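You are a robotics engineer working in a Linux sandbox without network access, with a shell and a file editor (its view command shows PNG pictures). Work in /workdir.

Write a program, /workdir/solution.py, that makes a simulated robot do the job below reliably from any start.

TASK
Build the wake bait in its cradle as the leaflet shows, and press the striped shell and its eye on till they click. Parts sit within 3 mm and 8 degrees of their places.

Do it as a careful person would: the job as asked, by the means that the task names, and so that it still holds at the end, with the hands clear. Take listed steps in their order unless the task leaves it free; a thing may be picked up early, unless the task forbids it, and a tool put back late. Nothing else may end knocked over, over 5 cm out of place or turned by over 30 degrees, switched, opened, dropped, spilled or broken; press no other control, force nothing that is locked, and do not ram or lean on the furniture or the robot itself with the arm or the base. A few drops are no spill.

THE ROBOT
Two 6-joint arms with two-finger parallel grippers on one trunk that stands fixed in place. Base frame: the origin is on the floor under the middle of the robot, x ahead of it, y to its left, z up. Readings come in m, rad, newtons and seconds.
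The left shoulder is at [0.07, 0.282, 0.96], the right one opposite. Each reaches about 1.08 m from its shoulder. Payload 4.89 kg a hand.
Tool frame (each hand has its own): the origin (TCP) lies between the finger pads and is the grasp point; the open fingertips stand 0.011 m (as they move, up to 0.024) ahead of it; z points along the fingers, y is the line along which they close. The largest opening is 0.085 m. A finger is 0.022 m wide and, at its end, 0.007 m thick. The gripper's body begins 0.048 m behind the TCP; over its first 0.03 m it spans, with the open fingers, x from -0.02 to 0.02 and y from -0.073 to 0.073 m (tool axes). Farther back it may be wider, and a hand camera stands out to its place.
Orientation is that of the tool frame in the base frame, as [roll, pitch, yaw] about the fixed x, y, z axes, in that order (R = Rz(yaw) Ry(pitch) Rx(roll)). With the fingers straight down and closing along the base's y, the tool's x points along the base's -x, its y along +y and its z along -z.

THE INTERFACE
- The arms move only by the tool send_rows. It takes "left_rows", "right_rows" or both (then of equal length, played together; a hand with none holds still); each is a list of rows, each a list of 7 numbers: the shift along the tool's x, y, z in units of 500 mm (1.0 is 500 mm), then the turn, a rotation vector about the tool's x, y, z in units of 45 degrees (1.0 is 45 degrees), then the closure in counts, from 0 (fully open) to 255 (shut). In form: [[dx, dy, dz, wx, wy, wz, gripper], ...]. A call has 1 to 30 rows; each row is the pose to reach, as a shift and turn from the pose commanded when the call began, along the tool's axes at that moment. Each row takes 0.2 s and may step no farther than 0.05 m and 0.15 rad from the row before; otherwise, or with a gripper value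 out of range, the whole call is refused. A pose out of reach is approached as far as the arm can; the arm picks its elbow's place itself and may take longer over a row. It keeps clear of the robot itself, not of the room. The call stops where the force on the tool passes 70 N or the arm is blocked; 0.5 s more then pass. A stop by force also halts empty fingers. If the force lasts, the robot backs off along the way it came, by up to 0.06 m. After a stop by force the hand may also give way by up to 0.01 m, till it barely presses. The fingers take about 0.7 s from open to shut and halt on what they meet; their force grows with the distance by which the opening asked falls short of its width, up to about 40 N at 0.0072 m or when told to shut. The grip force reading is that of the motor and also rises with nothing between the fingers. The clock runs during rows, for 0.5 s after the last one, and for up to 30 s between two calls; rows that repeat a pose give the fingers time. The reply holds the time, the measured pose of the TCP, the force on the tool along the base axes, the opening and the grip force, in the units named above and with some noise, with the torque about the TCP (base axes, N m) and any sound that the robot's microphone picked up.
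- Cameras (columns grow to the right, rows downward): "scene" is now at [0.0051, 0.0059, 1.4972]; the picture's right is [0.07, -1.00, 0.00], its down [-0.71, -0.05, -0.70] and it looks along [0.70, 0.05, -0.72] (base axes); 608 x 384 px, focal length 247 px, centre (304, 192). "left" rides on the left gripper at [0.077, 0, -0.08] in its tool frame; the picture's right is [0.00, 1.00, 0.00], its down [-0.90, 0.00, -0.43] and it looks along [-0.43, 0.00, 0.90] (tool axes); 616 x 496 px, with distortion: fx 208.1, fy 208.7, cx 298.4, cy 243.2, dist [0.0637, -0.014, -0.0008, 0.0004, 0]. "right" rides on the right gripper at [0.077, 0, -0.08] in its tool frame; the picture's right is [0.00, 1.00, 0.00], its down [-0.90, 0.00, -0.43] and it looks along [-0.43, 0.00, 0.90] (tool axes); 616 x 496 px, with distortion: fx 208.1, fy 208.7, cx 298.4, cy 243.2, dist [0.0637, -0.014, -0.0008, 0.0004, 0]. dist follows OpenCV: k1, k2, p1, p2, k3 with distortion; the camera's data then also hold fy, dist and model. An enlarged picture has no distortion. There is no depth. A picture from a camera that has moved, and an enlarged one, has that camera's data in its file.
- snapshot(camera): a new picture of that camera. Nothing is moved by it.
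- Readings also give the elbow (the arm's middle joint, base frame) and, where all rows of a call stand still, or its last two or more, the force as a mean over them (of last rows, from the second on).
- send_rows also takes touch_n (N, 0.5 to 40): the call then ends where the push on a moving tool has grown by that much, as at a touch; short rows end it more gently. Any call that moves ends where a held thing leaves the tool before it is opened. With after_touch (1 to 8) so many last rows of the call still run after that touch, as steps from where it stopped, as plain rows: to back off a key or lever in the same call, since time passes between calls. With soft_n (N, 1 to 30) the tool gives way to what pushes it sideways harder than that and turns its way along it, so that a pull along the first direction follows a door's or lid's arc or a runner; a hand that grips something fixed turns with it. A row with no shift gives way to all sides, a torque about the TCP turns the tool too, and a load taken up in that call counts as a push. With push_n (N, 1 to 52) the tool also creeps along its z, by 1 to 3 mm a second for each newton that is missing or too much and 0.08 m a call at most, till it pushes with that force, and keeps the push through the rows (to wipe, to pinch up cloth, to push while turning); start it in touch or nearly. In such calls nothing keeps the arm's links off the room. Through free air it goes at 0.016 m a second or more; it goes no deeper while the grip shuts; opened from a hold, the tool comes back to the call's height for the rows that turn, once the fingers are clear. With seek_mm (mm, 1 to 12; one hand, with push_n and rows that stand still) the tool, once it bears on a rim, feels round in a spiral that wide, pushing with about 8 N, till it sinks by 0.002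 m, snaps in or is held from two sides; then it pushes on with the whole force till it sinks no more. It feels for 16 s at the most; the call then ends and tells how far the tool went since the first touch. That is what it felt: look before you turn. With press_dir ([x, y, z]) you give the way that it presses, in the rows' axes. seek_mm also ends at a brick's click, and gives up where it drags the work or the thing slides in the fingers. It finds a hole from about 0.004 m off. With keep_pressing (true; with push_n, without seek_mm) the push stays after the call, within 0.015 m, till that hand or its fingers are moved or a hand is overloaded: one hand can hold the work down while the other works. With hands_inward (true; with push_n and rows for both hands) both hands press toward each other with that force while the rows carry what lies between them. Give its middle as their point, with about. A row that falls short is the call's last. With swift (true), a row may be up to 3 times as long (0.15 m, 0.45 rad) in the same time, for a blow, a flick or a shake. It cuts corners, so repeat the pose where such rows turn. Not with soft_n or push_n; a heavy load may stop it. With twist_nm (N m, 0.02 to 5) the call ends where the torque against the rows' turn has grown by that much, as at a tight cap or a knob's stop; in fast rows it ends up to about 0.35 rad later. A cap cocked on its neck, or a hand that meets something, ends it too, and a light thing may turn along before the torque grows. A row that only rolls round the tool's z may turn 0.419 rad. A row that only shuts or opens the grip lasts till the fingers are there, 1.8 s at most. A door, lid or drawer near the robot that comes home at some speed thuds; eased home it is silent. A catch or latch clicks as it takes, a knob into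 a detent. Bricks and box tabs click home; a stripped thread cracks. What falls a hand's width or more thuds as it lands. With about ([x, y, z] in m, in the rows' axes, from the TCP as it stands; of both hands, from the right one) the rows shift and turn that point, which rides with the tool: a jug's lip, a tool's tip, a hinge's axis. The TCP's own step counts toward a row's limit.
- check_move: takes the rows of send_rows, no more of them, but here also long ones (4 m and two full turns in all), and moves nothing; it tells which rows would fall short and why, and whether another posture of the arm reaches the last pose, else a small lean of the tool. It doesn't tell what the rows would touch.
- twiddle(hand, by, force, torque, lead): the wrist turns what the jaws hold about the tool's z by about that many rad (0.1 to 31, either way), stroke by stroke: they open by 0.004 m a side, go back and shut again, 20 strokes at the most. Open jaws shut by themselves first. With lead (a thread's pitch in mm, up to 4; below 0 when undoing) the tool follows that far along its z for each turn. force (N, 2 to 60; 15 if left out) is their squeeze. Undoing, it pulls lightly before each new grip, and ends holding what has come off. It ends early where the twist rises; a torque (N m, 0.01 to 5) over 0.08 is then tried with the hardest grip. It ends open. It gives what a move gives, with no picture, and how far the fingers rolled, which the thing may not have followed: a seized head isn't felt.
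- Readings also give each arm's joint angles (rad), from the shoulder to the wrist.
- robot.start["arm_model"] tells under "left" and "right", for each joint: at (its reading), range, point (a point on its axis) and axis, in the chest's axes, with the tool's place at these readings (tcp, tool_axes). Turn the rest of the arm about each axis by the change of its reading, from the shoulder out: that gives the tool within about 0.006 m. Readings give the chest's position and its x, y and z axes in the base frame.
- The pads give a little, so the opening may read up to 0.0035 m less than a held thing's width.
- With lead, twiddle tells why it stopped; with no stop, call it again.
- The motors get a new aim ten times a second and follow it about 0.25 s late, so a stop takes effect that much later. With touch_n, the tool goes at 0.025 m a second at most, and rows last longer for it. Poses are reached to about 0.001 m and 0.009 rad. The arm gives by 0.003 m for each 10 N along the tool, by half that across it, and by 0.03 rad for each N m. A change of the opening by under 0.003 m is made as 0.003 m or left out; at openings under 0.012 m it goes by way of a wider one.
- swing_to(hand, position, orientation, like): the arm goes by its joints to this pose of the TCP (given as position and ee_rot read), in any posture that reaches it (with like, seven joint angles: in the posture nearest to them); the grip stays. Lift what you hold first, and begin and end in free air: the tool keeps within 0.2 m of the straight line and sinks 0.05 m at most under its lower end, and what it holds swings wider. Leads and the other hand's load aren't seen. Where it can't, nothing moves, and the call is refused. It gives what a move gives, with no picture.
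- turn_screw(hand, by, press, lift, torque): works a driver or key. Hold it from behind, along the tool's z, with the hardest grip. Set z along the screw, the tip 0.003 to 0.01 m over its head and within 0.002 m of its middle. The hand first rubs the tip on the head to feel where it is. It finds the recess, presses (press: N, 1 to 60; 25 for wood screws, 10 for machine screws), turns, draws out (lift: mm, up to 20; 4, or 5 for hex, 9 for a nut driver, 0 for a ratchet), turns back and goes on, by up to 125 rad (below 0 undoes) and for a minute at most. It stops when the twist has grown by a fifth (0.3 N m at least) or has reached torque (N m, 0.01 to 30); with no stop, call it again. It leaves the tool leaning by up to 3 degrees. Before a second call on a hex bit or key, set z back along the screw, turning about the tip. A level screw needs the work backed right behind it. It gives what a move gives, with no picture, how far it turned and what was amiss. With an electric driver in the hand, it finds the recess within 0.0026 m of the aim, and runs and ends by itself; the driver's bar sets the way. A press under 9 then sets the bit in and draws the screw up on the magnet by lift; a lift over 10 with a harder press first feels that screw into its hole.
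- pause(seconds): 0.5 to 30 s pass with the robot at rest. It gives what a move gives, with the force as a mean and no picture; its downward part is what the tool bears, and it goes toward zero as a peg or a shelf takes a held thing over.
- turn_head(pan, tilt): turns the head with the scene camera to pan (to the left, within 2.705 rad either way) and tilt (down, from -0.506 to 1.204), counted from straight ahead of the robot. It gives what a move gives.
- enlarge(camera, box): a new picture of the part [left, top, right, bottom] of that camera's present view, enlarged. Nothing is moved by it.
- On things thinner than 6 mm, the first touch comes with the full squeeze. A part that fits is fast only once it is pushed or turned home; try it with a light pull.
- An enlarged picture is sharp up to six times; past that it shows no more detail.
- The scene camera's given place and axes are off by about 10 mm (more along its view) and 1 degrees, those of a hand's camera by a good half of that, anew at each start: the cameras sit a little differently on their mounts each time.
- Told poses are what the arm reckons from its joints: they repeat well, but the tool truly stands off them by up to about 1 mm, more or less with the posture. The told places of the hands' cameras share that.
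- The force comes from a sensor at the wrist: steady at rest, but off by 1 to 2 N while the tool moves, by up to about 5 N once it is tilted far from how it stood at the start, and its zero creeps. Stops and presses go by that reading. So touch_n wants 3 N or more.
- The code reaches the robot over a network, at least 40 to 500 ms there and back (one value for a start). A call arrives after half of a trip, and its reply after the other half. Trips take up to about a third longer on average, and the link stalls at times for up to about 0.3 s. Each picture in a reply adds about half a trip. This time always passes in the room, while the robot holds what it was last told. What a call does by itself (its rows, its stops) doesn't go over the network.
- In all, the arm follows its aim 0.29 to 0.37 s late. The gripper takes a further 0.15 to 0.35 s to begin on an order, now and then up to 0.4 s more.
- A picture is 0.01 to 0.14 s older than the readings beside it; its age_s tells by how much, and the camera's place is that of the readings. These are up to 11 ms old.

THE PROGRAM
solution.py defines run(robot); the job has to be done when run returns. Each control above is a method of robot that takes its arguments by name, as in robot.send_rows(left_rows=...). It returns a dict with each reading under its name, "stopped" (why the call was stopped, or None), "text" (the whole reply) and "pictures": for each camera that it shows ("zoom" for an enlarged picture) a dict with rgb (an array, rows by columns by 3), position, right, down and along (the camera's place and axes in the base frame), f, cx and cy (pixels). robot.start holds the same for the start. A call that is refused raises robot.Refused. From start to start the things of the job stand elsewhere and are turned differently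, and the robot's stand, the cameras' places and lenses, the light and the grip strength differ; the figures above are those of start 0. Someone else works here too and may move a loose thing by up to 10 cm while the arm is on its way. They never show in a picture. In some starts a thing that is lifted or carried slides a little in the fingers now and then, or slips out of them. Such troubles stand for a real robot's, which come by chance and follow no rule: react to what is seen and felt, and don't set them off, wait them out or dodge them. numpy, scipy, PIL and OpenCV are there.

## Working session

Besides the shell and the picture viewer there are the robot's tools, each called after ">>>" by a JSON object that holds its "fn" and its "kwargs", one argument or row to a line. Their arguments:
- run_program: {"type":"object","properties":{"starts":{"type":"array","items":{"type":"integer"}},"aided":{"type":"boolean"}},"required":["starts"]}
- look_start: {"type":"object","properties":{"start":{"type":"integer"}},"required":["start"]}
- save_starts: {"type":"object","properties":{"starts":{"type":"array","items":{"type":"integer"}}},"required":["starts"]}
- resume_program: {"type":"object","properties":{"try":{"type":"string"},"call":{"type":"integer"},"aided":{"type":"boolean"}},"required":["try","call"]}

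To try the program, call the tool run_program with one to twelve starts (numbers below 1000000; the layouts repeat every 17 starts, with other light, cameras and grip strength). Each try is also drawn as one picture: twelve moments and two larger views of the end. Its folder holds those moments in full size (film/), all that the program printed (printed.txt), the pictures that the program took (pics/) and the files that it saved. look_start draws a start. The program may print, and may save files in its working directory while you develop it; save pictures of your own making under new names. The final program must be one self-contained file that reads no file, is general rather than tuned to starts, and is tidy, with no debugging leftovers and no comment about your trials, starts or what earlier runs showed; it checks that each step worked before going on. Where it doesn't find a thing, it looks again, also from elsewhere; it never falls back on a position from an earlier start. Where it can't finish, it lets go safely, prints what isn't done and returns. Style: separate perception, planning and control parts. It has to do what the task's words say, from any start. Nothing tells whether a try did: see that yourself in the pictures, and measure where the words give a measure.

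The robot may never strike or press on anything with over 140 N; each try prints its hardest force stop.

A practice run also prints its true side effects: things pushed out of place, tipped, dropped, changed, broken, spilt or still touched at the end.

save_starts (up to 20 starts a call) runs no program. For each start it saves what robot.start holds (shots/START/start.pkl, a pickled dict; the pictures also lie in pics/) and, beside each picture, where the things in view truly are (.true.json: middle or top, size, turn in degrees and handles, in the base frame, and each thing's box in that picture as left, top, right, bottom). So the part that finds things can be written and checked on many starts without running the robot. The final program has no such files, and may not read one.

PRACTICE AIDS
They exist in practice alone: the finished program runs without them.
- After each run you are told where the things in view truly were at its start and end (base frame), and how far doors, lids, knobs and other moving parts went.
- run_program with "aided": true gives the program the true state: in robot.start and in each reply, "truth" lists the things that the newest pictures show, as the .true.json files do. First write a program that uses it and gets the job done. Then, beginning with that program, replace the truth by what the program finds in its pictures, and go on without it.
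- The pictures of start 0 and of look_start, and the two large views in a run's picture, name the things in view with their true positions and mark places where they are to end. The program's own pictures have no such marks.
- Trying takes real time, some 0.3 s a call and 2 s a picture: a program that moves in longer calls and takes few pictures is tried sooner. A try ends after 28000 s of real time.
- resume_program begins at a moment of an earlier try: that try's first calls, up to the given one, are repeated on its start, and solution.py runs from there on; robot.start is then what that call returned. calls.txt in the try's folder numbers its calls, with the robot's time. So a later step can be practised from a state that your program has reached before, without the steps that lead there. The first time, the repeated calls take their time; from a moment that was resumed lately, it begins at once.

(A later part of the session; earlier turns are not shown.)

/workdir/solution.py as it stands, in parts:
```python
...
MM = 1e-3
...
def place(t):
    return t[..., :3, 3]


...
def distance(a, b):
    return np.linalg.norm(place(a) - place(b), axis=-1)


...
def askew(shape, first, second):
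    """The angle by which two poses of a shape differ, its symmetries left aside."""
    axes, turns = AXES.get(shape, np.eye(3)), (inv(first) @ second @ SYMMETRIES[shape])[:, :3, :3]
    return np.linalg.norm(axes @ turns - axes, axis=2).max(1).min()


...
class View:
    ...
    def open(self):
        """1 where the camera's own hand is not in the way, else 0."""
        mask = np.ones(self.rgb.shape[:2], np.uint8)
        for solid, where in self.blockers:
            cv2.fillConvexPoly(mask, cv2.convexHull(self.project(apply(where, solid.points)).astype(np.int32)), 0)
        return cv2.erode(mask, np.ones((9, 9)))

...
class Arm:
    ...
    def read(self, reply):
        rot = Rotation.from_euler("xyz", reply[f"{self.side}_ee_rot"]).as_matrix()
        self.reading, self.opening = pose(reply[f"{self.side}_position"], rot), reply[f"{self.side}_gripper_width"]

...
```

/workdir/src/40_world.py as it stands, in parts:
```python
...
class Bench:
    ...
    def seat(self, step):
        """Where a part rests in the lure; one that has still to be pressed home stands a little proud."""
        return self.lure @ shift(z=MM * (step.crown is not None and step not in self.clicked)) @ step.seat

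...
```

View /workdir/dev/m.png

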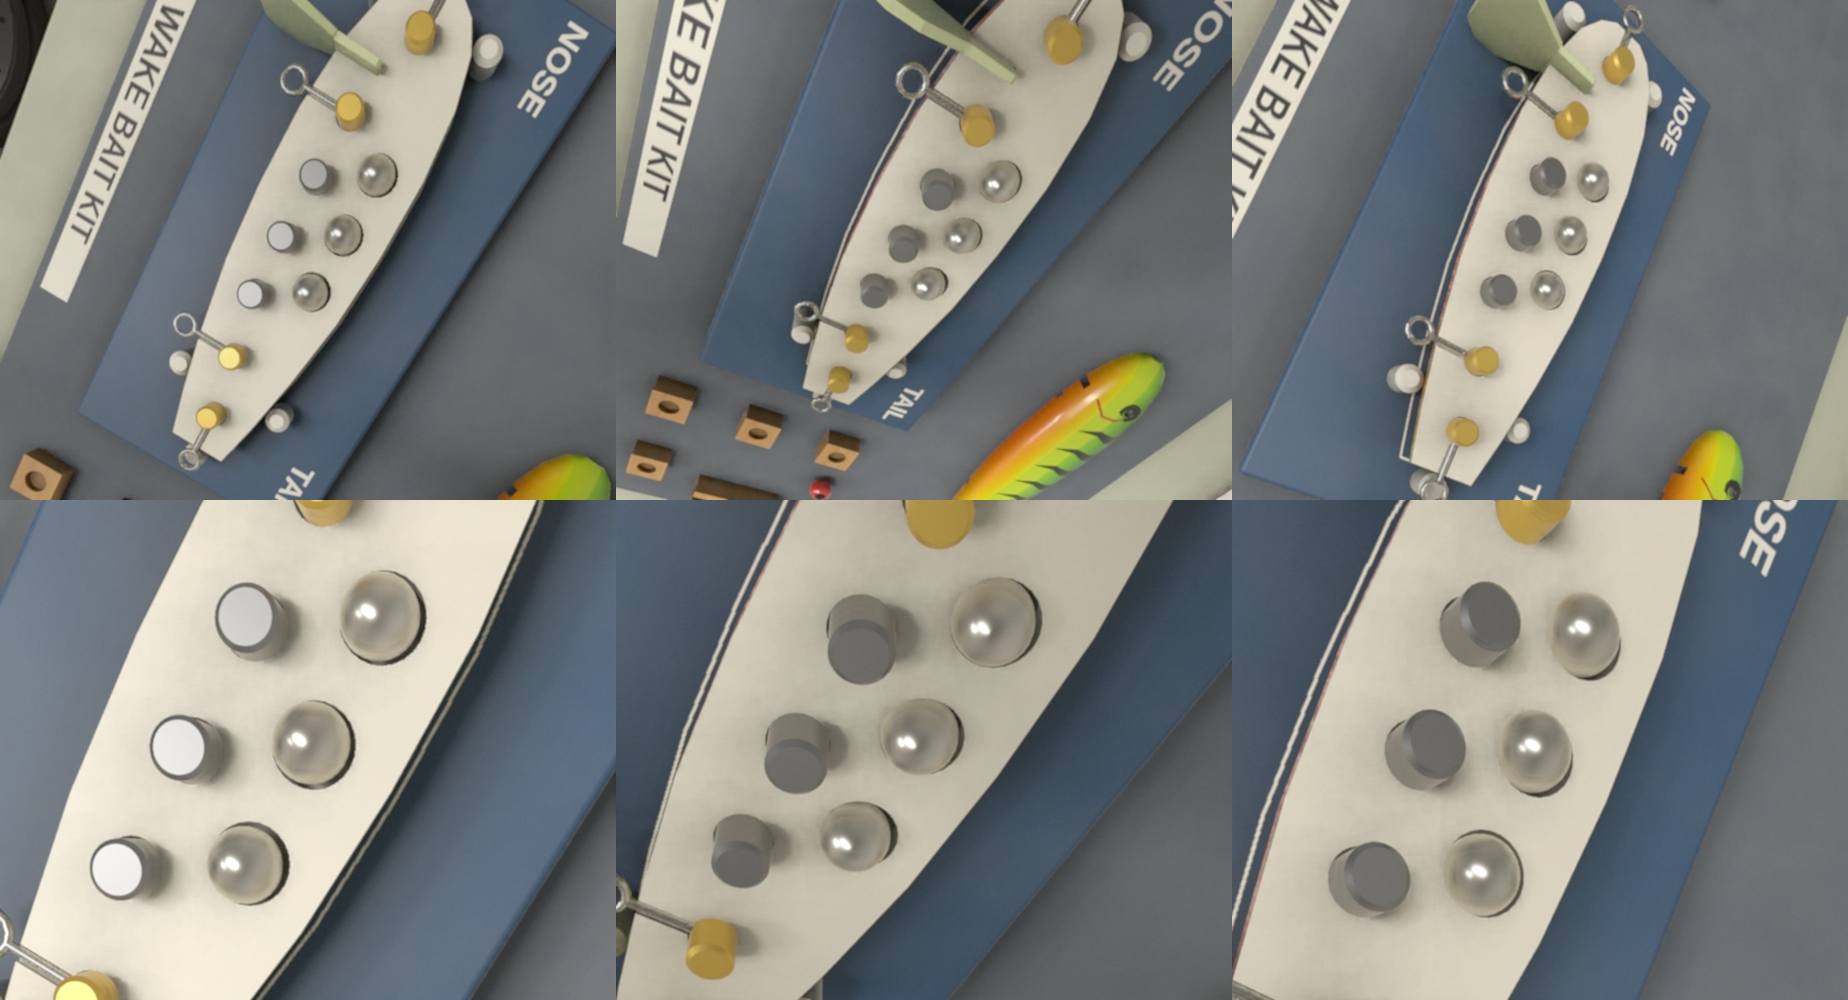

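```bash
cd /workdir && md5sum solution.py dev/solution_041.py && wc -l solution.py && grep -n "def seated" -A40 src/40_world.py
```

```text
25137b8679c0836140c0446da104bbd9  solution.py
25137b8679c0836140c0446da104bbd9  dev/solution_041.py
2713 solution.py
55:    def seated(self, step, at):
56-        """Whether a pose is that of a part in its seat."""
57-        return distance(at, self.seat(step)) < 2.4 * MM and askew(step.shape, self.seat(step), at) < np.radians(6.5)
58-
59-    def lies_flat(self, part):
60-        """Whether a shell lies level, with the bare board under all of it."""
61-        raised = abs(self.heights(part)[self.under(part.shape, part.pose)] - self.board[2, 3]) > MM
62-        return raised.mean() < 0.02 and abs(part.pose[2, 2]) > np.cos(0.15)
63-
64-    def over_cradle(self, part):
65-        return (self.under(CRADLE, self.cradle) & self.under(part.shape, part.pose)).any()
66-
67-    def hemmed_in(self, part):
68-        """Whether one of the large things around the board is within a hand's width of a part."""
69-        return (self.fixed - self.flat)[self.under(part.shape, part.pose, 0.07)].max() > 2 * FIXTURE_HEIGHT
70-
71-    def base(self):
72-        """The shape that the next part goes into, with its pose made level at its proper height."""
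73-        shape, at, height = CRADLE, self.cradle, PLATE_HEIGHT
74-        for step in (LOWER_SHELL, UPPER_SHELL):
75-            if step in self.built:
76-                shape, at = step.shape, self.seat(step)
77-                height = PLATE_HEIGHT + SHELL_DEPTH + distance(at, self.lure)
78-        return shape, shift(z=self.board[2, 3] + height - at[2, 3]) @ level(at)
79-
80-    def move_base(self, at):
81-        shape, _ = self.base()
82-        if shape is CRADLE:
83-            self.move_cradle(level(at))
84-        else:
85-            self.lure = at @ inv(self.seat(UPPER_SHELL if shape is STRIPED else LOWER_SHELL)) @ self.lure
86-
87-    def blockers(self, but=None):
88-        """The bodies of the parts that are built in, as they block a view."""
89-        return [(solid, self.seat(step)) for step in self.built if step is not but for solid in step.shape.solids]
90-
91-    def pending(self):
92-        return [step for step in STEPS if step not in (self.built if step.crown is None else self.clicked)]
93-
94-    def things(self):
95-        """The shapes on the board with their poses."""
```

```bash
cd /workdir && grep -n "seated" src/*.py
```

```text
src/40_world.py:55:    def seated(self, step, at):
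src/82_survey.py:236:        sits = found.support > (SURE if step is LOWER_SHELL else SEEN) and bench.seated(step, found.pose)
src/90_job.py:54:        placed = [part for part in bench.loose if part.shape is step.shape and bench.seated(step, part.pose)]
```

```bash
cd /workdir && cat src/40_world.py && cat src/82_survey.py
```

```text
# ======================================================================================
# Perception: what is known of the bench
# ======================================================================================

class Bench:
    """The cradle, the board, what stands around them, the loose parts, and the parts that are built in.

    A loose part whose support is 0 has not been seen since it was last handled.
    """

    def __init__(self, cradle):
        self.cradle, self.lure = cradle, cradle @ shift(z=SHELL_DEPTH)
        self.board = shift(*cradle[:2, 3], cradle[2, 3] - PLATE_HEIGHT)
        self.grid = Grid(place(cradle), 0.5, 10 * MM)
        self.flat = np.full(self.grid.size[::-1], self.table, np.float32)
        self.fixed = self.flat + CLUTTER_HEIGHT
        self.loose, self.built, self.clicked = [], [], []
        self.stale = True

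    @property
    def table(self):
        return self.board[2, 3] - BOARD_HEIGHT

    def move_cradle(self, cradle):
        self.cradle, self.lure = cradle, cradle @ inv(self.cradle) @ self.lure

    def lay_out(self, board):
        """Map the board and the table around it."""
        self.board = board
        self.grid = Grid(place(board), (np.ptp(apply(board, BOARD_EDGE)[:, :2], axis=0) / 2 + 0.13).round(3), MM)
        self.flat = np.where(self.under(BOARD, board), board[2, 3], self.table).astype(np.float32)
        self.fixed = self.flat + CLUTTER_HEIGHT

    def furnish(self, views):
        """Map the stands on the board and the large things around it."""
        covered = self.under(BOARD, self.board, 6 * MM) | self.under(CRADLE, self.cradle, 8 * MM)
        for part in self.loose:
            covered |= self.under(part.shape, part.pose, 10 * MM)
        taken = clutter(bare_table(views, self.grid, self.board) | covered, self.grid) & ~covered
        behind = np.arange(self.grid.size[0]) > self.grid.cells(apply(self.board, BOARD_EDGE))[:, 0].max()
        wooden = stands(views, self.grid, self.board)
        for shape, at in self.things():
            if shape in SHELLS:
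                wooden &= ~self.under(shape, at, 8 * MM)
        rise = taken * np.where(behind, LEAFLET_HEIGHT, CLUTTER_HEIGHT) + wooden * FIXTURE_HEIGHT
        self.fixed = self.flat + rise.astype(np.float32)

    def under(self, shape, at, margin=0.0):
        return self.grid.footprint(apply(at, shape.bulk), margin)

    def seat(self, step):
        """Where a part rests in the lure; one that has still to be pressed home stands a little proud."""
        return self.lure @ shift(z=MM * (step.crown is not None and step not in self.clicked)) @ step.seat

    def seated(self, step, at):
        """Whether a pose is that of a part in its seat."""
        return distance(at, self.seat(step)) < 2.4 * MM and askew(step.shape, self.seat(step), at) < np.radians(6.5)

    def lies_flat(self, part):
        """Whether a shell lies level, with the bare board under all of it."""
        raised = abs(self.heights(part)[self.under(part.shape, part.pose)] - self.board[2, 3]) > MM
        return raised.mean() < 0.02 and abs(part.pose[2, 2]) > np.cos(0.15)

    def over_cradle(self, part):
        return (self.under(CRADLE, self.cradle) & self.under(part.shape, part.pose)).any()

    def hemmed_in(self, part):
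        """Whether one of the large things around the board is within a hand's width of a part."""
        return (self.fixed - self.flat)[self.under(part.shape, part.pose, 0.07)].max() > 2 * FIXTURE_HEIGHT

    def base(self):
        """The shape that the next part goes into, with its pose made level at its proper height."""
        shape, at, height = CRADLE, self.cradle, PLATE_HEIGHT
        for step in (LOWER_SHELL, UPPER_SHELL):
            if step in self.built:
                shape, at = step.shape, self.seat(step)
                height = PLATE_HEIGHT + SHELL_DEPTH + distance(at, self.lure)
        return shape, shift(z=self.board[2, 3] + height - at[2, 3]) @ level(at)

    def move_base(self, at):
        shape, _ = self.base()
        if shape is CRADLE:
            self.move_cradle(level(at))
        else:
            self.lure = at @ inv(self.seat(UPPER_SHELL if shape is STRIPED else LOWER_SHELL)) @ self.lure

    def blockers(self, but=None):
        """The bodies of the parts that are built in, as they block a view."""
        return [(solid, self.seat(step)) for step in self.built if step is not but for solid in step.shape.solids]

    def pending(self):
        return [step for step in STEPS if step not in (self.built if step.crown is None else self.clicked)]

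    def things(self):
        """The shapes on the board with their poses."""
        return ([(CRADLE, self.cradle)] + [(step.shape, self.seat(step)) for step in self.built]
                + [(part.shape, part.pose) for part in self.loose])

    def heaped(self, heights, things):
        heights = heights.copy()
        for shape, at in things:
            for body in shape.bodies:
                cells, tops = body.roof(at, self.grid)
                heights[cells] = np.maximum(heights[cells], tops)
        return heights

    def ground(self):
        """The heights of the surfaces on which a small part may lie."""
        plate = np.where(self.under(CRADLE, self.cradle), self.cradle[2, 3], self.flat).astype(np.float32)
        return self.heaped(plate, [thing for thing in self.things() if thing[0] is POCKETED])

    def floor_under(self, part):
        """The height of the surface on which a part rests, its stand left aside."""
        points = apply(part.pose, part.shape.bulk)
        levels = self.ground()[self.grid.index(points)]
        return max(levels[levels < points[:, 2].min() + 3 * MM], default=self.table)

    def open_to_search(self, ground):
        """The cells where a small part may lie that is not yet known."""
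        allowed = self.fixed < ground + 2 * FIXTURE_HEIGHT
        allowed[:, :int(self.grid.cells(apply(self.board, BOARD_EDGE))[:, 0].min() - 60)] = False
        for peg in apply(self.cradle, PEGS):
            allowed &= ~self.grid.footprint(circle(8 * MM, peg))
        for shape, at in self.things()[1:]:
            for loop in POCKETS if shape is POCKETED else [shape.bulk]:
                allowed &= ~self.grid.footprint(apply(at, loop), 3 * MM)
        return allowed

    def add(self, part):
        """Enter a loose part; a ball that is well above the ground has a stand under it."""
        bottom, floor = lowest(part.shape, part.pose), self.floor_under(part)
        if part.shape not in SHELLS:
            part.pose = settled(part.shape, part.pose, floor)
        if part.shape is BALL and bottom > floor + 6 * MM:
            self.fixed[self.grid.footprint(circle(5 * MM, place(part.pose)))] = bottom + 2 * MM
        self.loose.append(part)

    def build(self, step, part):
        self.loose.remove(part)
        self.built.append(step)

    def doubt(self, step):
        """Take a part that was built in for a loose one that has to be looked at."""
        self.built.remove(step)
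        self.add(Fit(step.shape, self.seat(step), 0))

    def occupied(self, at):
        """Whether a known small part or a peg of the cradle takes up this place."""
        places = [place(where) for shape, where in self.things()[1:] if shape not in SHELLS]
        return np.linalg.norm([*places, *apply(self.cradle, PEGS + 8 * MM * Z)] - place(at), axis=1).min() < 9.5 * MM

    def missing(self, shape):
        """How many parts of a shape are neither built in nor known to lie about."""
        return sum(step.shape is shape for step in STEPS) - sum(each is shape for each, _ in self.things())

    def heights(self, without=None, daring=0):
        """The height of everything but one loose part.

        The large things around the board are mapped on the safe side; daring (0 to 3) takes them for slimmer and lower.
        """
        rise = self.fixed - self.flat
        if daring:
            shrunk = cv2.erode(rise, self.grid.disc(3 * daring * MM)) * (1 - 0.12 * daring)
            rise = np.where(rise > 2 * FIXTURE_HEIGHT, shrunk, rise)
        if without is not None:
            rise[self.under(without.shape, without.pose, MM)] = 0
        return self.heaped(self.flat + rise, [thing for thing in self.things() if not without or thing[1] is not without.pose])
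# ======================================================================================
# Control: looking
# ======================================================================================

def sight_cradle(robot):
    """The cradle's rough pose, from the head's camera, whose colours may be too warm or too cold."""
    rows, columns = robot.start["pictures"]["scene"]["rgb"].shape[:2]
    middle = [columns // 4, rows // 4, 3 * columns // 4, 3 * rows // 4]
    for pan, tilt in ((0, 0.75), (0.35, 0.75), (-0.35, 0.75), (0, 0.5), (0, 1.0)):
        robot.turn_head(pan=pan, tilt=tilt)
        picture = robot.enlarge(camera="scene", box=middle)["pictures"]["zoom"]
        views = [View(dict(picture, rgb=picture["rgb"] * np.exp(warmth * (Z - X)))) for warmth in (0, 0.12, -0.12, 0.24)]
        found = first_plain(find_large(CRADLE, [view], Grid((0.8, 0), (0.5, 0.7), 4 * MM), USUAL_HEIGHT, 15) for view in views)
        if found.support > SEEN:
            return level(found.pose)
    raise Trouble("the cradle is not to be seen")


class Surveyor:
    """Takes the pictures that keep the knowledge of the bench up to date."""

    # Azimuth and angle of the camera, yaw of the hand and bearing of the target, for the left arm.
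    CALIBRATION_VIEWS = ((0, 0, 0, 0.1), (3.1, 0.6, -0.6, 0.35), (1.9, 0.6, 1.0, 0.3),
                         (0, 0, 1.6, 0.0), (1.5, 0.4, 2.8, 0.3), (-2.3, 0.5, -1.6, 0.1))
    CLOSE_VIEWS = ((0, 0.15), (2.2, 0.55), (-2.2, 0.55))
    SWEEPS = ((5, 3, 0.3), (7, 4, 0.22))        # pictures along and across the board, and their distance
    SEARCHES = ((5, 2), (150, 6))               # spots tried for each missing part, and close looks that may be in vain

    def __init__(self, crew):
        self.crew, self.bench = crew, crew.bench
        self.decoys = []        # poses at which a close look showed no part

    def around_cradle(self):
        """Points on the board around the cradle."""
        rings = [trace(rectangle(0.12 + margin, 0.06 + margin), 5 * MM)[0] for margin in (20 * MM, 32 * MM, 44 * MM)]
        return apply(self.bench.cradle, np.vstack(rings) - PLATE_HEIGHT * Z)

    def cradle_in(self, view):
        self.match_colours([view], self.around_cradle())
        return find_large(CRADLE, [view], Grid(place(self.bench.cradle), 0.3, 2 * MM), self.bench.cradle[2, 3], 20)

    def circle_cradle(self, arm):
        """Views of the cradle from several sides, each with its fit."""
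        bench, side, seen, mounts = self.bench, np.sign(arm.kin.base[1]), [], []
        found = self.cradle_in(self.crew.view(place(bench.cradle), Z, 0.34, 0.5, arm))
        if found.support > SEEN:
            bench.move_cradle(level(found.pose))
        for azimuth, angle, yaw, bearing in self.CALIBRATION_VIEWS:
            view = self.crew.view(place(bench.cradle), slanted(side * azimuth, angle), 0.27, 0.31, arm, side * yaw, bearing)
            seen.append((view, self.cradle_in(view)))
            mounts.append(place(inv(arm.reading) @ view.told))
        arm.camera.told_mount[:3, 3] = np.mean(mounts, 0)
        return seen

    def calibrate(self):
        """Find the cradle exactly, and with it how each hand's camera sits and sees colours."""
        seen = [each for arm in self.crew.arms for each in self.circle_cradle(arm)]
        best = max((found for _, found in seen), key=lambda found: found.support).pose
        sightings = [sighting(view, found.pose) for view, found in seen
                     if found.support > 0.55 and found.pose[:3, 0] @ best[:3, 0] > 0.99]
        views = [view for view, *_ in sightings]
        if min(sum(view.lens is arm.camera for view in views) for arm in self.crew.arms) < 4:
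            raise Trouble("the hands' cameras do not see the cradle well")
        cradle, scatter = calibrate(sightings, level(best))
        if scatter > 3.5 * MM:
            for arm in self.crew.arms:
                arm.camera.correction = np.eye(4)
            raise Trouble("the pictures do not agree on where the cradle is")
        self.bench.move_cradle(cradle)
        self.match_colours(views, self.around_cradle())

    @staticmethod
    def match_colours(views, points_on_board):
        for lens in {view.lens for view in views}:
            lens.board_colour = median_colour([view for view in views if view.lens is lens], points_on_board)

    def find_board(self):
        middle = place(self.bench.cradle) - PLATE_HEIGHT * Z
        views = []
        for arm in self.crew.arms[::-1]:
            views.append(self.crew.view(middle, Z, 0.42, 0.9, arm, bearing=0.3))
            found = find_large(BOARD, views, Grid(middle, 0.6, 5 * MM), middle[2], 1)
            if found.support > SEEN:
                return self.bench.lay_out(shift(z=middle[2] - found.pose[2, 3]) @ level(found.pose))
        raise Trouble("the board is not to be seen")

    def sweep(self, along, across, reach):
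        """Overlapping pictures of the board and its surroundings."""
        board = self.bench.board
        spots = [(x, y, 0) for i, y in enumerate(np.linspace(0.29, -0.29, along) * np.sign(board[1, 1]))
                 for x in np.linspace(-0.143, 0.143, across)[::(-1) ** i]]
        views = [self.crew.view(spot, Z, reach, 1.6 * reach) for spot in apply(board, spots)]
        self.match_colours(views, apply(board, corners(np.linspace(-0.16, 0.16, 17), np.linspace(-0.27, 0.27, 28), (0,))))
        return views

    def take_stock(self):
        """Map the bench afresh and find the loose parts, with a closer sweep if any is missing.

        A doubtful find is taken only where there is no other part for the next step.
        """
        bench, doubtful = self.bench, []
        for sweep in self.SWEEPS:
            doubtful += self.search(sweep)
            if not any(bench.missing(step.shape) for step in STEPS):
                break
        for part in sorted(doubtful, key=self.prospect, reverse=True):
            if part.shape is bench.pending()[0].shape and all(other.shape is not part.shape for other in bench.loose):
                self.enter(part)
        bench.stale = False

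    def search(self, sweep):
        """Enter all that one sweep shows; returns the doubtful finds."""
        known, doubtful = [part for part in self.bench.loose if part.support > SURE], []
        sheets = self.map_bench(self.sweep(*sweep))
        for depth, patience in self.SEARCHES:
            doubtful += self.find_small_parts(self.hints(sheets, depth), known, patience)
        self.search_seats()
        return doubtful

    def prospect(self, find):
        """The promise of a find, which fades with each close look there that was in vain."""
        return find.promise * 0.6 ** sum(distance(find.pose, decoy) < 9 * MM for decoy in self.decoys)

    def find_shells(self, views, grid):
        """Enter the missing shells that the views show, on the board or over its edge.

        An overturned one looks much like the other, so that is tried last and the other is left out.
        """
        bench = self.bench
        for overturned, margin, shape in itertools.product((False, True), (-0.003, 0.07), SHELLS):
            if bench.missing(shape):
                alike = [at for other, at in bench.things() if other in SHELLS and (at[2, 2] < 0) != overturned]
                areas = board_edge(bench.board, margin), [apply(at, OUTLINE) for at in alike]
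                found = find_shell(shape, overturned, views, grid, bench.board[2, 3], *areas)
                if found.support > SURE and all(distance(found.pose, at) > 10 * MM for at in alike):
                    bench.add(found)

    def map_bench(self, views):
        """Enter the large things; returns the views laid onto the bench."""
        bench, grid = self.bench, Grid(place(self.bench.board), (0.3, 0.41), 3 * MM)
        plate = find_large(PLATE, views, grid, bench.board[2, 3] + PLATE_HEIGHT, 1, board_edge(bench.board, 0.08))
        if plate.support > SEEN:
            bench.move_cradle(max(level(plate.pose) @ spins(2), key=lambda at: at[:3, 0] @ bench.cradle[:3, 0]))
        shells = [either_way(part.shape, part.pose, views, 3, 0.75) for part in bench.loose if part.shape in SHELLS and part.support]
        bench.loose = [found for found in shells if found.support > PLAIN]
        self.find_shells(views, grid)
        bench.furnish(views)
        return [Sheet(view, bench.grid, bench.board[2, 3] + 10 * MM) for view in views]

    def hints(self, sheets, depth):
        """What may be the small parts that are missing, the likeliest first; depth is the count of spots tried for each."""
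        bench, ground = self.bench, self.bench.ground()
        allowed = bench.open_to_search(ground)
        counts = {kind: depth * sum(map(bench.missing, kind)) for kind in KINDS}
        hints = [hint for kind, count in counts.items() if count
                 for hint in candidates(kind, sheets, bench.grid, ground, allowed, count)]
        return sorted(hints, key=self.prospect, reverse=True)

    def find_small_parts(self, hints, known, patience):
        """Enter the known parts that are still in their places and look closely at the other hints; returns the doubtful finds."""
        misses = []
        for hint in hints:
            kind, spot = kind_of(hint.shape), place(hint.pose)
            if self.bench.occupied(hint.pose) or not any(map(self.bench.missing, kind)):
                continue
            same = [part for part in known if part.shape in kind and distance(part.pose, hint.pose) < 3.5 * MM]
            if same:
                self.enter(same[0])
            elif len(misses) < patience:
                found = self.identify(kind, self.close_views(spot), spot)
                if not (found and found.support > SURE and self.enter(found)):
                    misses.append(found)
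                    self.decoys.append(hint.pose)
        return [found for found in misses if found and found.support > SEEN]

    def search_seats(self):
        """Look whether a small part that is missing has fallen into an open seat."""
        bench = self.bench
        for step in bench.pending() if LOWER_SHELL in bench.built else ():
            if step.shape is bench.pending()[0].shape and step.shape not in SHELLS and bench.missing(step.shape):
                self.enter(self.confirm(step.shape, bench.seat(step), self.close_views(place(bench.seat(step)))))

    def enter(self, part):
        """Enter a part that was found unless it is one too many or known already; returns whether it was."""
        new = part is not None and self.bench.missing(part.shape) and (part.shape in SHELLS or not self.bench.occupied(part.pose))
        if new:
            self.bench.add(part)
        return new

    def close_views(self, spot, reach=0.2, span=0.11):
        return [self.crew.view(spot, slanted(*direction), reach, span) for direction in self.CLOSE_VIEWS]

    def identify(self, kind, views, spot):
        return close_up(kind, views, spot, self.bench.ground()[self.bench.grid.index(spot)])

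    def confirm(self, shape, at, views):
        """The fit of a part if it is about where it is thought to be."""
        found = refit(shape, at, views, (3, 1.5, 0.8), (3, 3, 3, 6, 6, 10), self.bench.blockers())
        return found if found.support > SURE else None

    def find_again(self, part):
        """Look at a part that was handled; if it is not there, the whole bench has to be searched."""
        spot = place(part.pose)
        views = self.close_views(spot, 0.26, 0.32) if part.shape in SHELLS else self.close_views(spot)
        self.bench.loose.remove(part)
        found = self.confirm(part.shape, part.pose, views)
        if part.shape in SHELLS and not (found and found.support > PLAIN):
            self.find_shells(views, Grid(spot, 0.2, 2 * MM))
            self.bench.stale |= self.bench.missing(part.shape) > 0
        else:
            found = found or self.identify(kind_of(part.shape), views, spot)
            self.bench.stale |= not (found and found.support > SURE and self.enter(found))

    def refit_base(self, arm, step):
        """Fit what a part goes into from where the hand is, so that the arm's errors of posture drop out."""
        bench = self.bench
        shape, at = bench.base()
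        blockers = bench.blockers(but=UPPER_SHELL if shape is STRIPED else LOWER_SHELL)
        blockers += [(solid, arm.tool @ arm.load.held) for solid in arm.load.shape.solids]
        view = arm.look(place(bench.seat(step)), 0.24 if step.shape in SHELLS else 0.11)
        found = fit(shape, at, [view], (4, 2, 1, 0.6), (3, 3, 0.8, 0.5 if shape is CRADLE else 2.5, 0.5, 2), blockers, at)
        if found.support < SEEN:
            if shape is POCKETED:
                bench.doubt(LOWER_SHELL)
            raise Surprise(f"the {shape.name} is not where it was")
        if step.shape is EYE:
            view = arm.look(apply(found.pose, SOCKET), 0.05)
            socket = fit(EYE_SOCKET, found.pose, [view], (1.2, 0.6), (1.5, 1.5, 0.2, 0.2, 0.1, 0.1), blockers, at)
            found = socket if socket.support > SEEN else found
        bench.move_base(found.pose)

    def sits(self, step, at, views):
        """Whether the views show a part in its seat."""
        bench = self.bench
        found = refit(step.shape, at, views, (2, 1, 0.6), (1.5, 1.5, 2, 3, 3, 5), bench.blockers(but=step), bench.lure)
        sits = found.support > (SURE if step is LOWER_SHELL else SEEN) and bench.seated(step, found.pose)
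        if sits and step is LOWER_SHELL:
            bench.lure = found.pose
        return sits

    def inspect(self):
        """Before the lure is shut, look whether its parts are still in their seats; returns whether all could be judged."""
        bench = self.bench
        views = self.close_views(place(bench.lure), 0.22, 0.24)
        for step in sorted(bench.built, key=STEPS.index):
            if not self.sits(step, bench.seat(step), views):
                bench.doubt(step)
                if step is LOWER_SHELL:
                    return False
        return True
```

```bash
cd /workdir && cat src/90_job.py && cat src/86_fitter.py
```

```text
# ======================================================================================
# The job
# ======================================================================================

class Job:
    """Works through the steps of the leaflet, one action at a time, each chosen by what is known of the bench."""

    EFFORT_PER_STEP, EFFORT_OF_STOCKTAKING = 72, 10
    PATIENCE = 5        # setbacks in one step after which the whole bench is looked at again
    NOTHING_TO_GO_BY = (ValueError, IndexError, cv2.error)      # what comes of computing with a picture that shows too little

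    def __init__(self, crew):
        self.crew, self.bench, self.planner = crew, crew.bench, crew.planner
        self.surveyor = Surveyor(crew)
        self.fitter = Fitter(crew, self.surveyor)
        self.inspected = False
        self.shoves = self.setbacks = 0     # in the present step
        self.fumbles = 0                    # picks that have failed in a row

    def build(self):
        for preparation in (self.surveyor.calibrate, self.surveyor.find_board):
            if not self.insist(preparation):
                raise Trouble("the bench cannot be made out")
        effort = collections.Counter()
        while self.bench.pending():
            step = self.bench.pending()[0]
            if step not in effort:
                self.planner.given_up, self.shoves, self.setbacks = [], 0, 0
            effort[step] += self.EFFORT_OF_STOCKTAKING if self.bench.stale and not self.crew.holder() else 1
            if effort[step] > self.EFFORT_PER_STEP:
                raise Trouble(f"the {step.name} failed too often")
            self.attempt(self.advance, step)

    def attempt(self, action, *arguments):
        """Carry out an action and return whether it worked; where it fails, note what has to be looked at again."""
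        try:
            action(*arguments)
            return True
        except (Trouble, *self.NOTHING_TO_GO_BY) as trouble:
            print(f"Setback: {trouble}.")
            self.inspected, self.setbacks = False, self.setbacks + 1
            if isinstance(trouble, (Surprise, *self.NOTHING_TO_GO_BY)) or self.setbacks % self.PATIENCE == 0:
                self.bench.stale = True
            if isinstance(trouble, Slip):
                self.fitter.write_off(trouble.arm)
            return False

    def insist(self, action, *arguments):
        return any(self.attempt(action, *arguments) for _ in range(4))

    def advance(self, step):
        bench, holder = self.bench, self.crew.holder()
        unseen = [part for part in bench.loose if not part.support]
        placed = [part for part in bench.loose if part.shape is step.shape and bench.seated(step, part.pose)]
        if holder:
            self.carry_on(holder, step)
        elif bench.stale:
            self.surveyor.take_stock()
        elif unseen:
            self.surveyor.find_again(unseen[0])
        elif step in bench.built:
            self.fitter.press(step)
        elif placed and self.fitter.vain_presses < 2:
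            bench.build(step, placed[0])
        elif step is UPPER_SHELL and not self.inspected and not any(map(bench.over_cradle, bench.loose)):
            self.inspected = self.surveyor.inspect()
        else:
            self.fetch(step)

    def fetch(self, step):
        """Pick up the handiest part for a step, one that lies on the cradle first, or move it to where it can be gripped."""
        parts = [part for part in self.bench.loose if part.shape is step.shape]
        if not parts:
            raise Surprise(f"there is no {step.shape.name} to be seen")
        options = []
        for part in [part for part in parts if self.bench.over_cradle(part)] or parts:
            options.append((*self.planner.from_bench(part, step), part))
            if options[-1][0] < 1.5:
                break
        cost, route, part = cheaper(*options)
        cost, action, how = self.handling(part, (cost, self.fitter.pick, route and (route.hand, route.pick)))
        if not np.isfinite(cost):
            raise Surprise(f"no hand gets at the {part.shape.name}")
        picking = action == self.fitter.pick
        self.shoves, self.fumbles = self.shoves + (not picking), (self.fumbles + 1) * picking
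        action(self.crew.arms[how[0]], part, *how[1:])
        self.fumbles = 0

    def handling(self, part, best):
        """The cost, action and arguments of picking a part up, or of shoving it first.

        A shove gets dearer each time, and cheaper with each pick that fails.
        """
        ways = [(self.planner.drag, self.fitter.drag, 18)]
        if part.shape in SHELLS:
            ways = [(self.planner.rake, self.fitter.rake, 2), (self.planner.drag, self.fitter.drag, 6)]
        for plan, action, handicap in ways:
            extra = handicap / (1 + self.fumbles) + self.shoves
            if best[0] > extra + 1:
                cost, how = plan(part)
                best = cheaper(best, (cost + extra, action, how))
        return best

    def carry_on(self, arm, step):
        """Put in the part that a hand holds, pass it on, or set it aside."""
        route = None
        if not self.bench.stale and arm.load.tries > 0:
            route = self.planner.from_hand(self.crew.arms.index(arm), arm.tool, arm.load, step)
        if route and route.put:
            self.fitter.insert(arm, step, route.put)
        elif route and route.handover:
            self.fitter.hand_over(arm, route)
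        else:
            self.fitter.set_down(arm)

    def empty_hands(self):
        while arm := self.crew.holder():
            self.fitter.set_down(arm)

    def finish(self):
        """Set down what is still held, take the hands away, and tell what is not done."""
        self.insist(self.empty_hands)
        for arm in self.crew.arms:
            self.insist(self.crew.park, arm)
        left = ", ".join(step.name for step in self.bench.pending())
        print(f"Not done: {left}." if left else "The wake bait is built; the striped shell and the eye have clicked.")


def run(robot):
    arms, job = [Arm(robot, side) for side in ("left", "right")], None
    try:
        for arm in arms:
            arm.follow(arm.kin.between(arm.tool, arm.home, 0.035, 0.1))
        job = Job(Crew(arms, Bench(sight_cradle(robot))))
        job.build()
    except Trouble as trouble:
        print(f"Stopped: {trouble}." + ("" if job else " Nothing is built."))
    finally:
        if job:
            job.finish()
# ======================================================================================
# Control: handling the parts
# ======================================================================================

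def span_for(shape):
    """The width of a picture that shows a part well."""
    return max(0.06, 1.2 * shape.size)


def squeezed(width):
    """The opening to ask for that grips a width firmly."""
    return 0.95 * width - 5 * MM


class Fitter:
    """Picks parts up, passes them on, puts them in and presses them home, and checks each of these."""

    # Offsets at which a part is tried, the first measure toward the camera, whose sight is least sure that way.
    SEARCH = 0.7 * MM * np.array([(0, 0), (1, 0), (-1, 0), (2, 0), (-2, 0), (0.5, 1), (-0.5, -1), (-0.5, 1), (0.5, -1),
                                  (3, 0), (-3, 0), (0, 2), (0, -2)])
    PUSHES = (10, 16, 24, 32, 40, 46, 52)

    def __init__(self, crew, surveyor):
        self.crew, self.surveyor, self.bench, self.planner = crew, surveyor, crew.bench, crew.planner
        self.vain_presses = 0       # since a part was last picked up

    def approach(self, arm, part, stance):
        """Hover over a loose part and take a last look at it; returns the stance's pose corrected by that look."""
        lift = shift(z=self.planner.headroom(self.crew.arms.index(arm), part, stance))
        self.planner.shunned.append(stance.tool)
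        arm.jaws(stance.opening)
        self.crew.travel(arm, shift(z=7 * MM) @ lift @ stance.tool)
        part.support = 0
        view = arm.look(place(part.pose), span_for(part.shape))
        seen = fit(part.shape, part.pose, [view], (3, 1.5, 0.8, 0.5), (2.5, 2.5, 0.7, 2, 2, 4), self.bench.blockers())
        if seen.support < SEEN or distance(seen.pose, part.pose) > 4 * MM:
            raise Trouble(f"the {part.shape.name} is not where it was")
        goal, part.pose = seen.pose @ inv(part.pose) @ stance.tool, seen.pose
        arm.glide(lift @ goal)
        return goal

    @staticmethod
    def reach_in(arm, goal):
        if arm.feel(goal, 2 * MM) and distance(arm.tool, goal) > 2.5 * MM:
            raise Trouble(f"something is in the way of the {arm.side} hand")

    @staticmethod
    def close_on(arm, stance):
        arm.jaws(squeezed(stance.width))
        narrowest = (stance.width + max(squeezed(stance.width), 0)) / 2
        if not narrowest < arm.opening < stance.width + 3 * MM:
            amiss = "nothing" if arm.opening <= narrowest else "something too wide"
            arm.jaws(stance.opening)
            raise Trouble(f"the {arm.side} hand closed on {amiss}")

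    def pick(self, arm, part, stance):
        """Grip a part and lift it; for a flat one the fingertips go right down onto what it lies on.

        A shell's roll is hard to see, so one that does not lie on the bare board is only lifted to be laid there.
        """
        goal = self.approach(arm, part, stance)
        flat = np.ptp(apply(part.pose, part.shape.bulk)[:, 2]) < 6 * MM
        tries = int(self.bench.lies_flat(part)) if part.shape in SHELLS else Load.tries
        with arm.dipping():
            self.reach_in(arm, shift(z=-2 * MM * flat) @ goal)
            self.close_on(arm, stance)
            self.bench.loose.remove(part)
            held = shift(*place(inv(arm.tool) @ goal) * [1, 0, 1]) @ inv(goal) @ part.pose
            arm.load, self.vain_presses = Load(part.shape, held, stance.width, tries), 0
            arm.rise_to(goal[2, 3] + 0.035)
        self.regard(arm)
        self.planner.shunned.pop()

    @staticmethod
    def regard(arm, depth_slack=1.0):
        """Look how the part sits in the hand; returns whether it has stayed as it was."""
        load = arm.load
        view = arm.look(place(arm.tool @ load.held), span_for(load.shape))
        found = in_hand(load.shape, load.held, arm.tool, view, depth_slack)
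        if found.support < 0.35:
            load.tries -= 1
            raise Trouble(f"the {load.shape.name} is not to be seen in the {arm.side} hand")
        before, load.held = load.held, inv(arm.tool) @ found.pose
        return np.linalg.norm(apply(before, load.shape.bulk) - apply(load.held, load.shape.bulk), axis=1).max() < 2.5 * MM

    def let_go(self, arm, opening, at):
        """Open the hand; until it is seen, the part counts as lying at the given pose."""
        shape, arm.load = arm.load.shape, None
        self.bench.add(Fit(shape, at, 0))
        arm.jaws(opening)
        return self.bench.loose[-1]

    def write_off(self, arm):
        """Note that what a hand held has fallen down."""
        if arm.load:
            shape, at, arm.load = arm.load.shape, arm.tool @ arm.load.held, None
            floor = self.bench.ground()[self.bench.grid.index(place(at))]
            self.bench.add(Fit(shape, shift(z=floor - lowest(shape, at)) @ at, 0))

    def set_down(self, arm):
        stance = self.planner.aside(self.crew.arms.index(arm), arm.tool, arm.load)
        if stance is None:
            raise Trouble(f"there is no room to set the {arm.load.shape.name} down")
        self.planner.given_up.append(arm.load.width)
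        self.crew.travel(arm, shift(z=0.035) @ stance.tool)
        with arm.dipping():
            arm.lower(0.041, 1.5 * MM)
            self.let_go(arm, stance.opening, arm.tool @ arm.load.held)

    def rake(self, arm, part, stance, pull):
        """Draw a shell along with the fingertips."""
        goal = self.approach(arm, part, stance)
        with arm.dipping(7 * MM):
            self.reach_in(arm, goal)
            part.pose = pose(pull) @ part.pose
            arm.feel(pose(pull) @ goal, 3 * MM, 12)
            arm.glide(pose(-3 * MM * unit(pull)) @ arm.tool)

    def drag(self, arm, part, stance, move):
        """Slide a part along under the fingertips."""
        goal = self.approach(arm, part, stance)
        arm.jaws(stance.width)
        with arm.dipping(7 * MM):
            if arm.feel(shift(z=-9 * MM) @ goal, MM) and arm.tool[2, 3] < goal[2, 3] + 6 * MM:
                part.pose = pose(move) @ part.pose
                arm.wipe(move, 5)

    def hand_over(self, giver, route):
        taker, load = self.crew.partner(giver), giver.load
        giving, taking = self.planner.meeting(route)
        self.crew.travel(giver, giving.tool)
        if not self.regard(giver):
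            return
        load.tries -= 1
        grip, part = route.handover[1].tool, giver.tool @ load.held
        taker.jaws(taking.opening)
        self.crew.travel(taker, part @ grip @ shift(z=-BACK_OFF), alone=False)
        try:
            taker.glide(part @ grip @ shift(z=-0.025))
            view = taker.look(place(part), span_for(load.shape))
            seen = fit(load.shape, part, [view], (2.4, 1.2, 0.6), (1.2, 1.2, 1.2, 1, 1, 1), hand_solids(giver.tool, giver.opening))
            part = seen.pose if seen.support > SEEN else part
            taker.line_up(part @ grip @ shift(z=-0.02), tip_reach(taking.width) * Z[None])
            self.reach_in(taker, taker.tool @ shift(z=0.02))
            self.close_on(taker, taking)
            giver.load, taker.load = None, Load(load.shape, inv(grip), taking.width, load.tries + 1)
            giver.jaws(giving.opening)
        finally:
            empty = taker if giver.load else giver
            empty.glide(empty.tool @ shift(z=-BACK_OFF), 0.008)
        self.regard(taker, depth_slack=3)

    def insert(self, arm, step, stance):
        bench, load = self.bench, arm.load
        placing = inv(bench.seat(step)) @ stance.part
        self.crew.travel(arm, self.planner.lookout(self.crew.arms.index(arm), step, stance))
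        if not self.regard(arm):
            return
        self.surveyor.refit_base(arm, step)
        load.tries -= 1
        seat = bench.seat(step)
        goal = seat @ placing @ inv(load.held)
        arm.glide(shift(z=arm.tool[2, 3] - goal[2, 3]) @ goal, 0.02)
        with arm.dipping():
            self.seek(arm, step, goal, placing[2, 3])
            part = self.let_go(arm, stance.opening, seat @ pose(rot=placing[:3, :3]))
        if self.surveyor.sits(step, part.pose, [arm.look(place(seat), span_for(step.shape))]):
            bench.build(step, part)

    def seek(self, arm, step, goal, lift):
        """Lower a part into its seat, which lies by the lift under its goal; where it stalls, try a little to the side."""
        seat = self.bench.seat(step)
        points = apply(inv(goal) @ shift(z=lift) @ seat, LEADING_POINTS[step.shape])
        above = shift(z=step.entry + 2.5 * MM - lift) @ goal
        arm.glide(above, 0.006)
        for offset in self.SEARCH[:9 if step.shape in SHELLS else None]:
            arm.line_up(pose(level(goal)[:3, :2] @ offset) @ above, points)
            arm.lower(round(arm.tool[2, 3] - goal[2, 3] + (0.5 if step.drop else 2) * MM, 3), MM)
            if arm.tool[2, 3] - goal[2, 3] + lift < step.sunk:
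                return
            arm.rise_to(above[2, 3])
        raise Trouble(f"the {step.name} does not go in")

    def press(self, step):
        """Press a part home with the shut fingertips, harder and harder until it clicks; one that stands too high is not forced."""
        crown = apply(self.bench.seat(step) @ inv(step.seat), step.crown)
        hand, tool = self.planner.pressing(crown)
        arm = self.crew.arms[hand]
        self.crew.travel(arm, shift(z=0.025) @ tool)
        arm.jaws(0)
        with arm.dipping():
            arm.glide(shift(z=8 * MM) @ tool)
            ready = arm.lower(13 * MM, MM) and apply(arm.tool, fingertips(0, 0))[:, 2].min() < crown[2] + 2.2 * MM
            for newtons in self.PUSHES if ready else ():
                arm.push(newtons)
                if self.crew.heard_click():
                    return self.bench.clicked.append(step)
        self.vain_presses += 1
        self.bench.doubt(step)
        raise Trouble(f"the {step.name} does not click")
```

```bash
cd /workdir && cp -r src dev/src_ctx15 && python3 - <<'E'
import re
p='src/40_world.py'
s=open(p).read()
old='''        """Whether a pose is that of a part in its seat."""
        return distance(at, self.seat(step)) < 2.4 * MM and askew(step.shape, self.seat(step), at) < np.radians(6.5)
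'''
new='''        """Whether a pose is that of a part in its seat; nothing can sink through its seat, so an offset downward counts half."""
        x, y, z = place(at) - place(self.seat(step))
        return np.linalg.norm([x, y, max(z, z / 2)]) < 2.4 * MM and askew(step.shape, self.seat(step), at) < np.radians(6.5)
'''
assert old in s
open(p,'w').write(s.replace(old,new))
E
python3 dev/build.py && diff solution.py dev/solution_041.py; awk 'length>134' solution.py | wc -l; python3 -c "import solution"; grep -n "^def distance" -A4 solution.py; grep -n "^def place" -A4 solution.py; cp solution.py dev/solution_042.py; md5sum solution.py
```

```text
1150,1152c1150,1151
<         """Whether a pose is that of a part in its seat; nothing can sink through its seat, so an offset downward counts half."""
<         x, y, z = place(at) - place(self.seat(step))
<         return np.linalg.norm([x, y, max(z, z / 2)]) < 2.4 * MM and askew(step.shape, self.seat(step), at) < np.radians(6.5)
---
>         """Whether a pose is that of a part in its seat."""
>         return distance(at, self.seat(step)) < 2.4 * MM and askew(step.shape, self.seat(step), at) < np.radians(6.5)
0
87:def distance(a, b):
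88-    return np.linalg.norm(place(a) - place(b), axis=-1)
89-
90-
91-def angle_between(a, b):
66:def place(t):
67-    return t[..., :3, 3]
68-
69-
70-def apply(t, points):
3da79a9984804c7c51b9e3f18e7e3c26  solution.py
```

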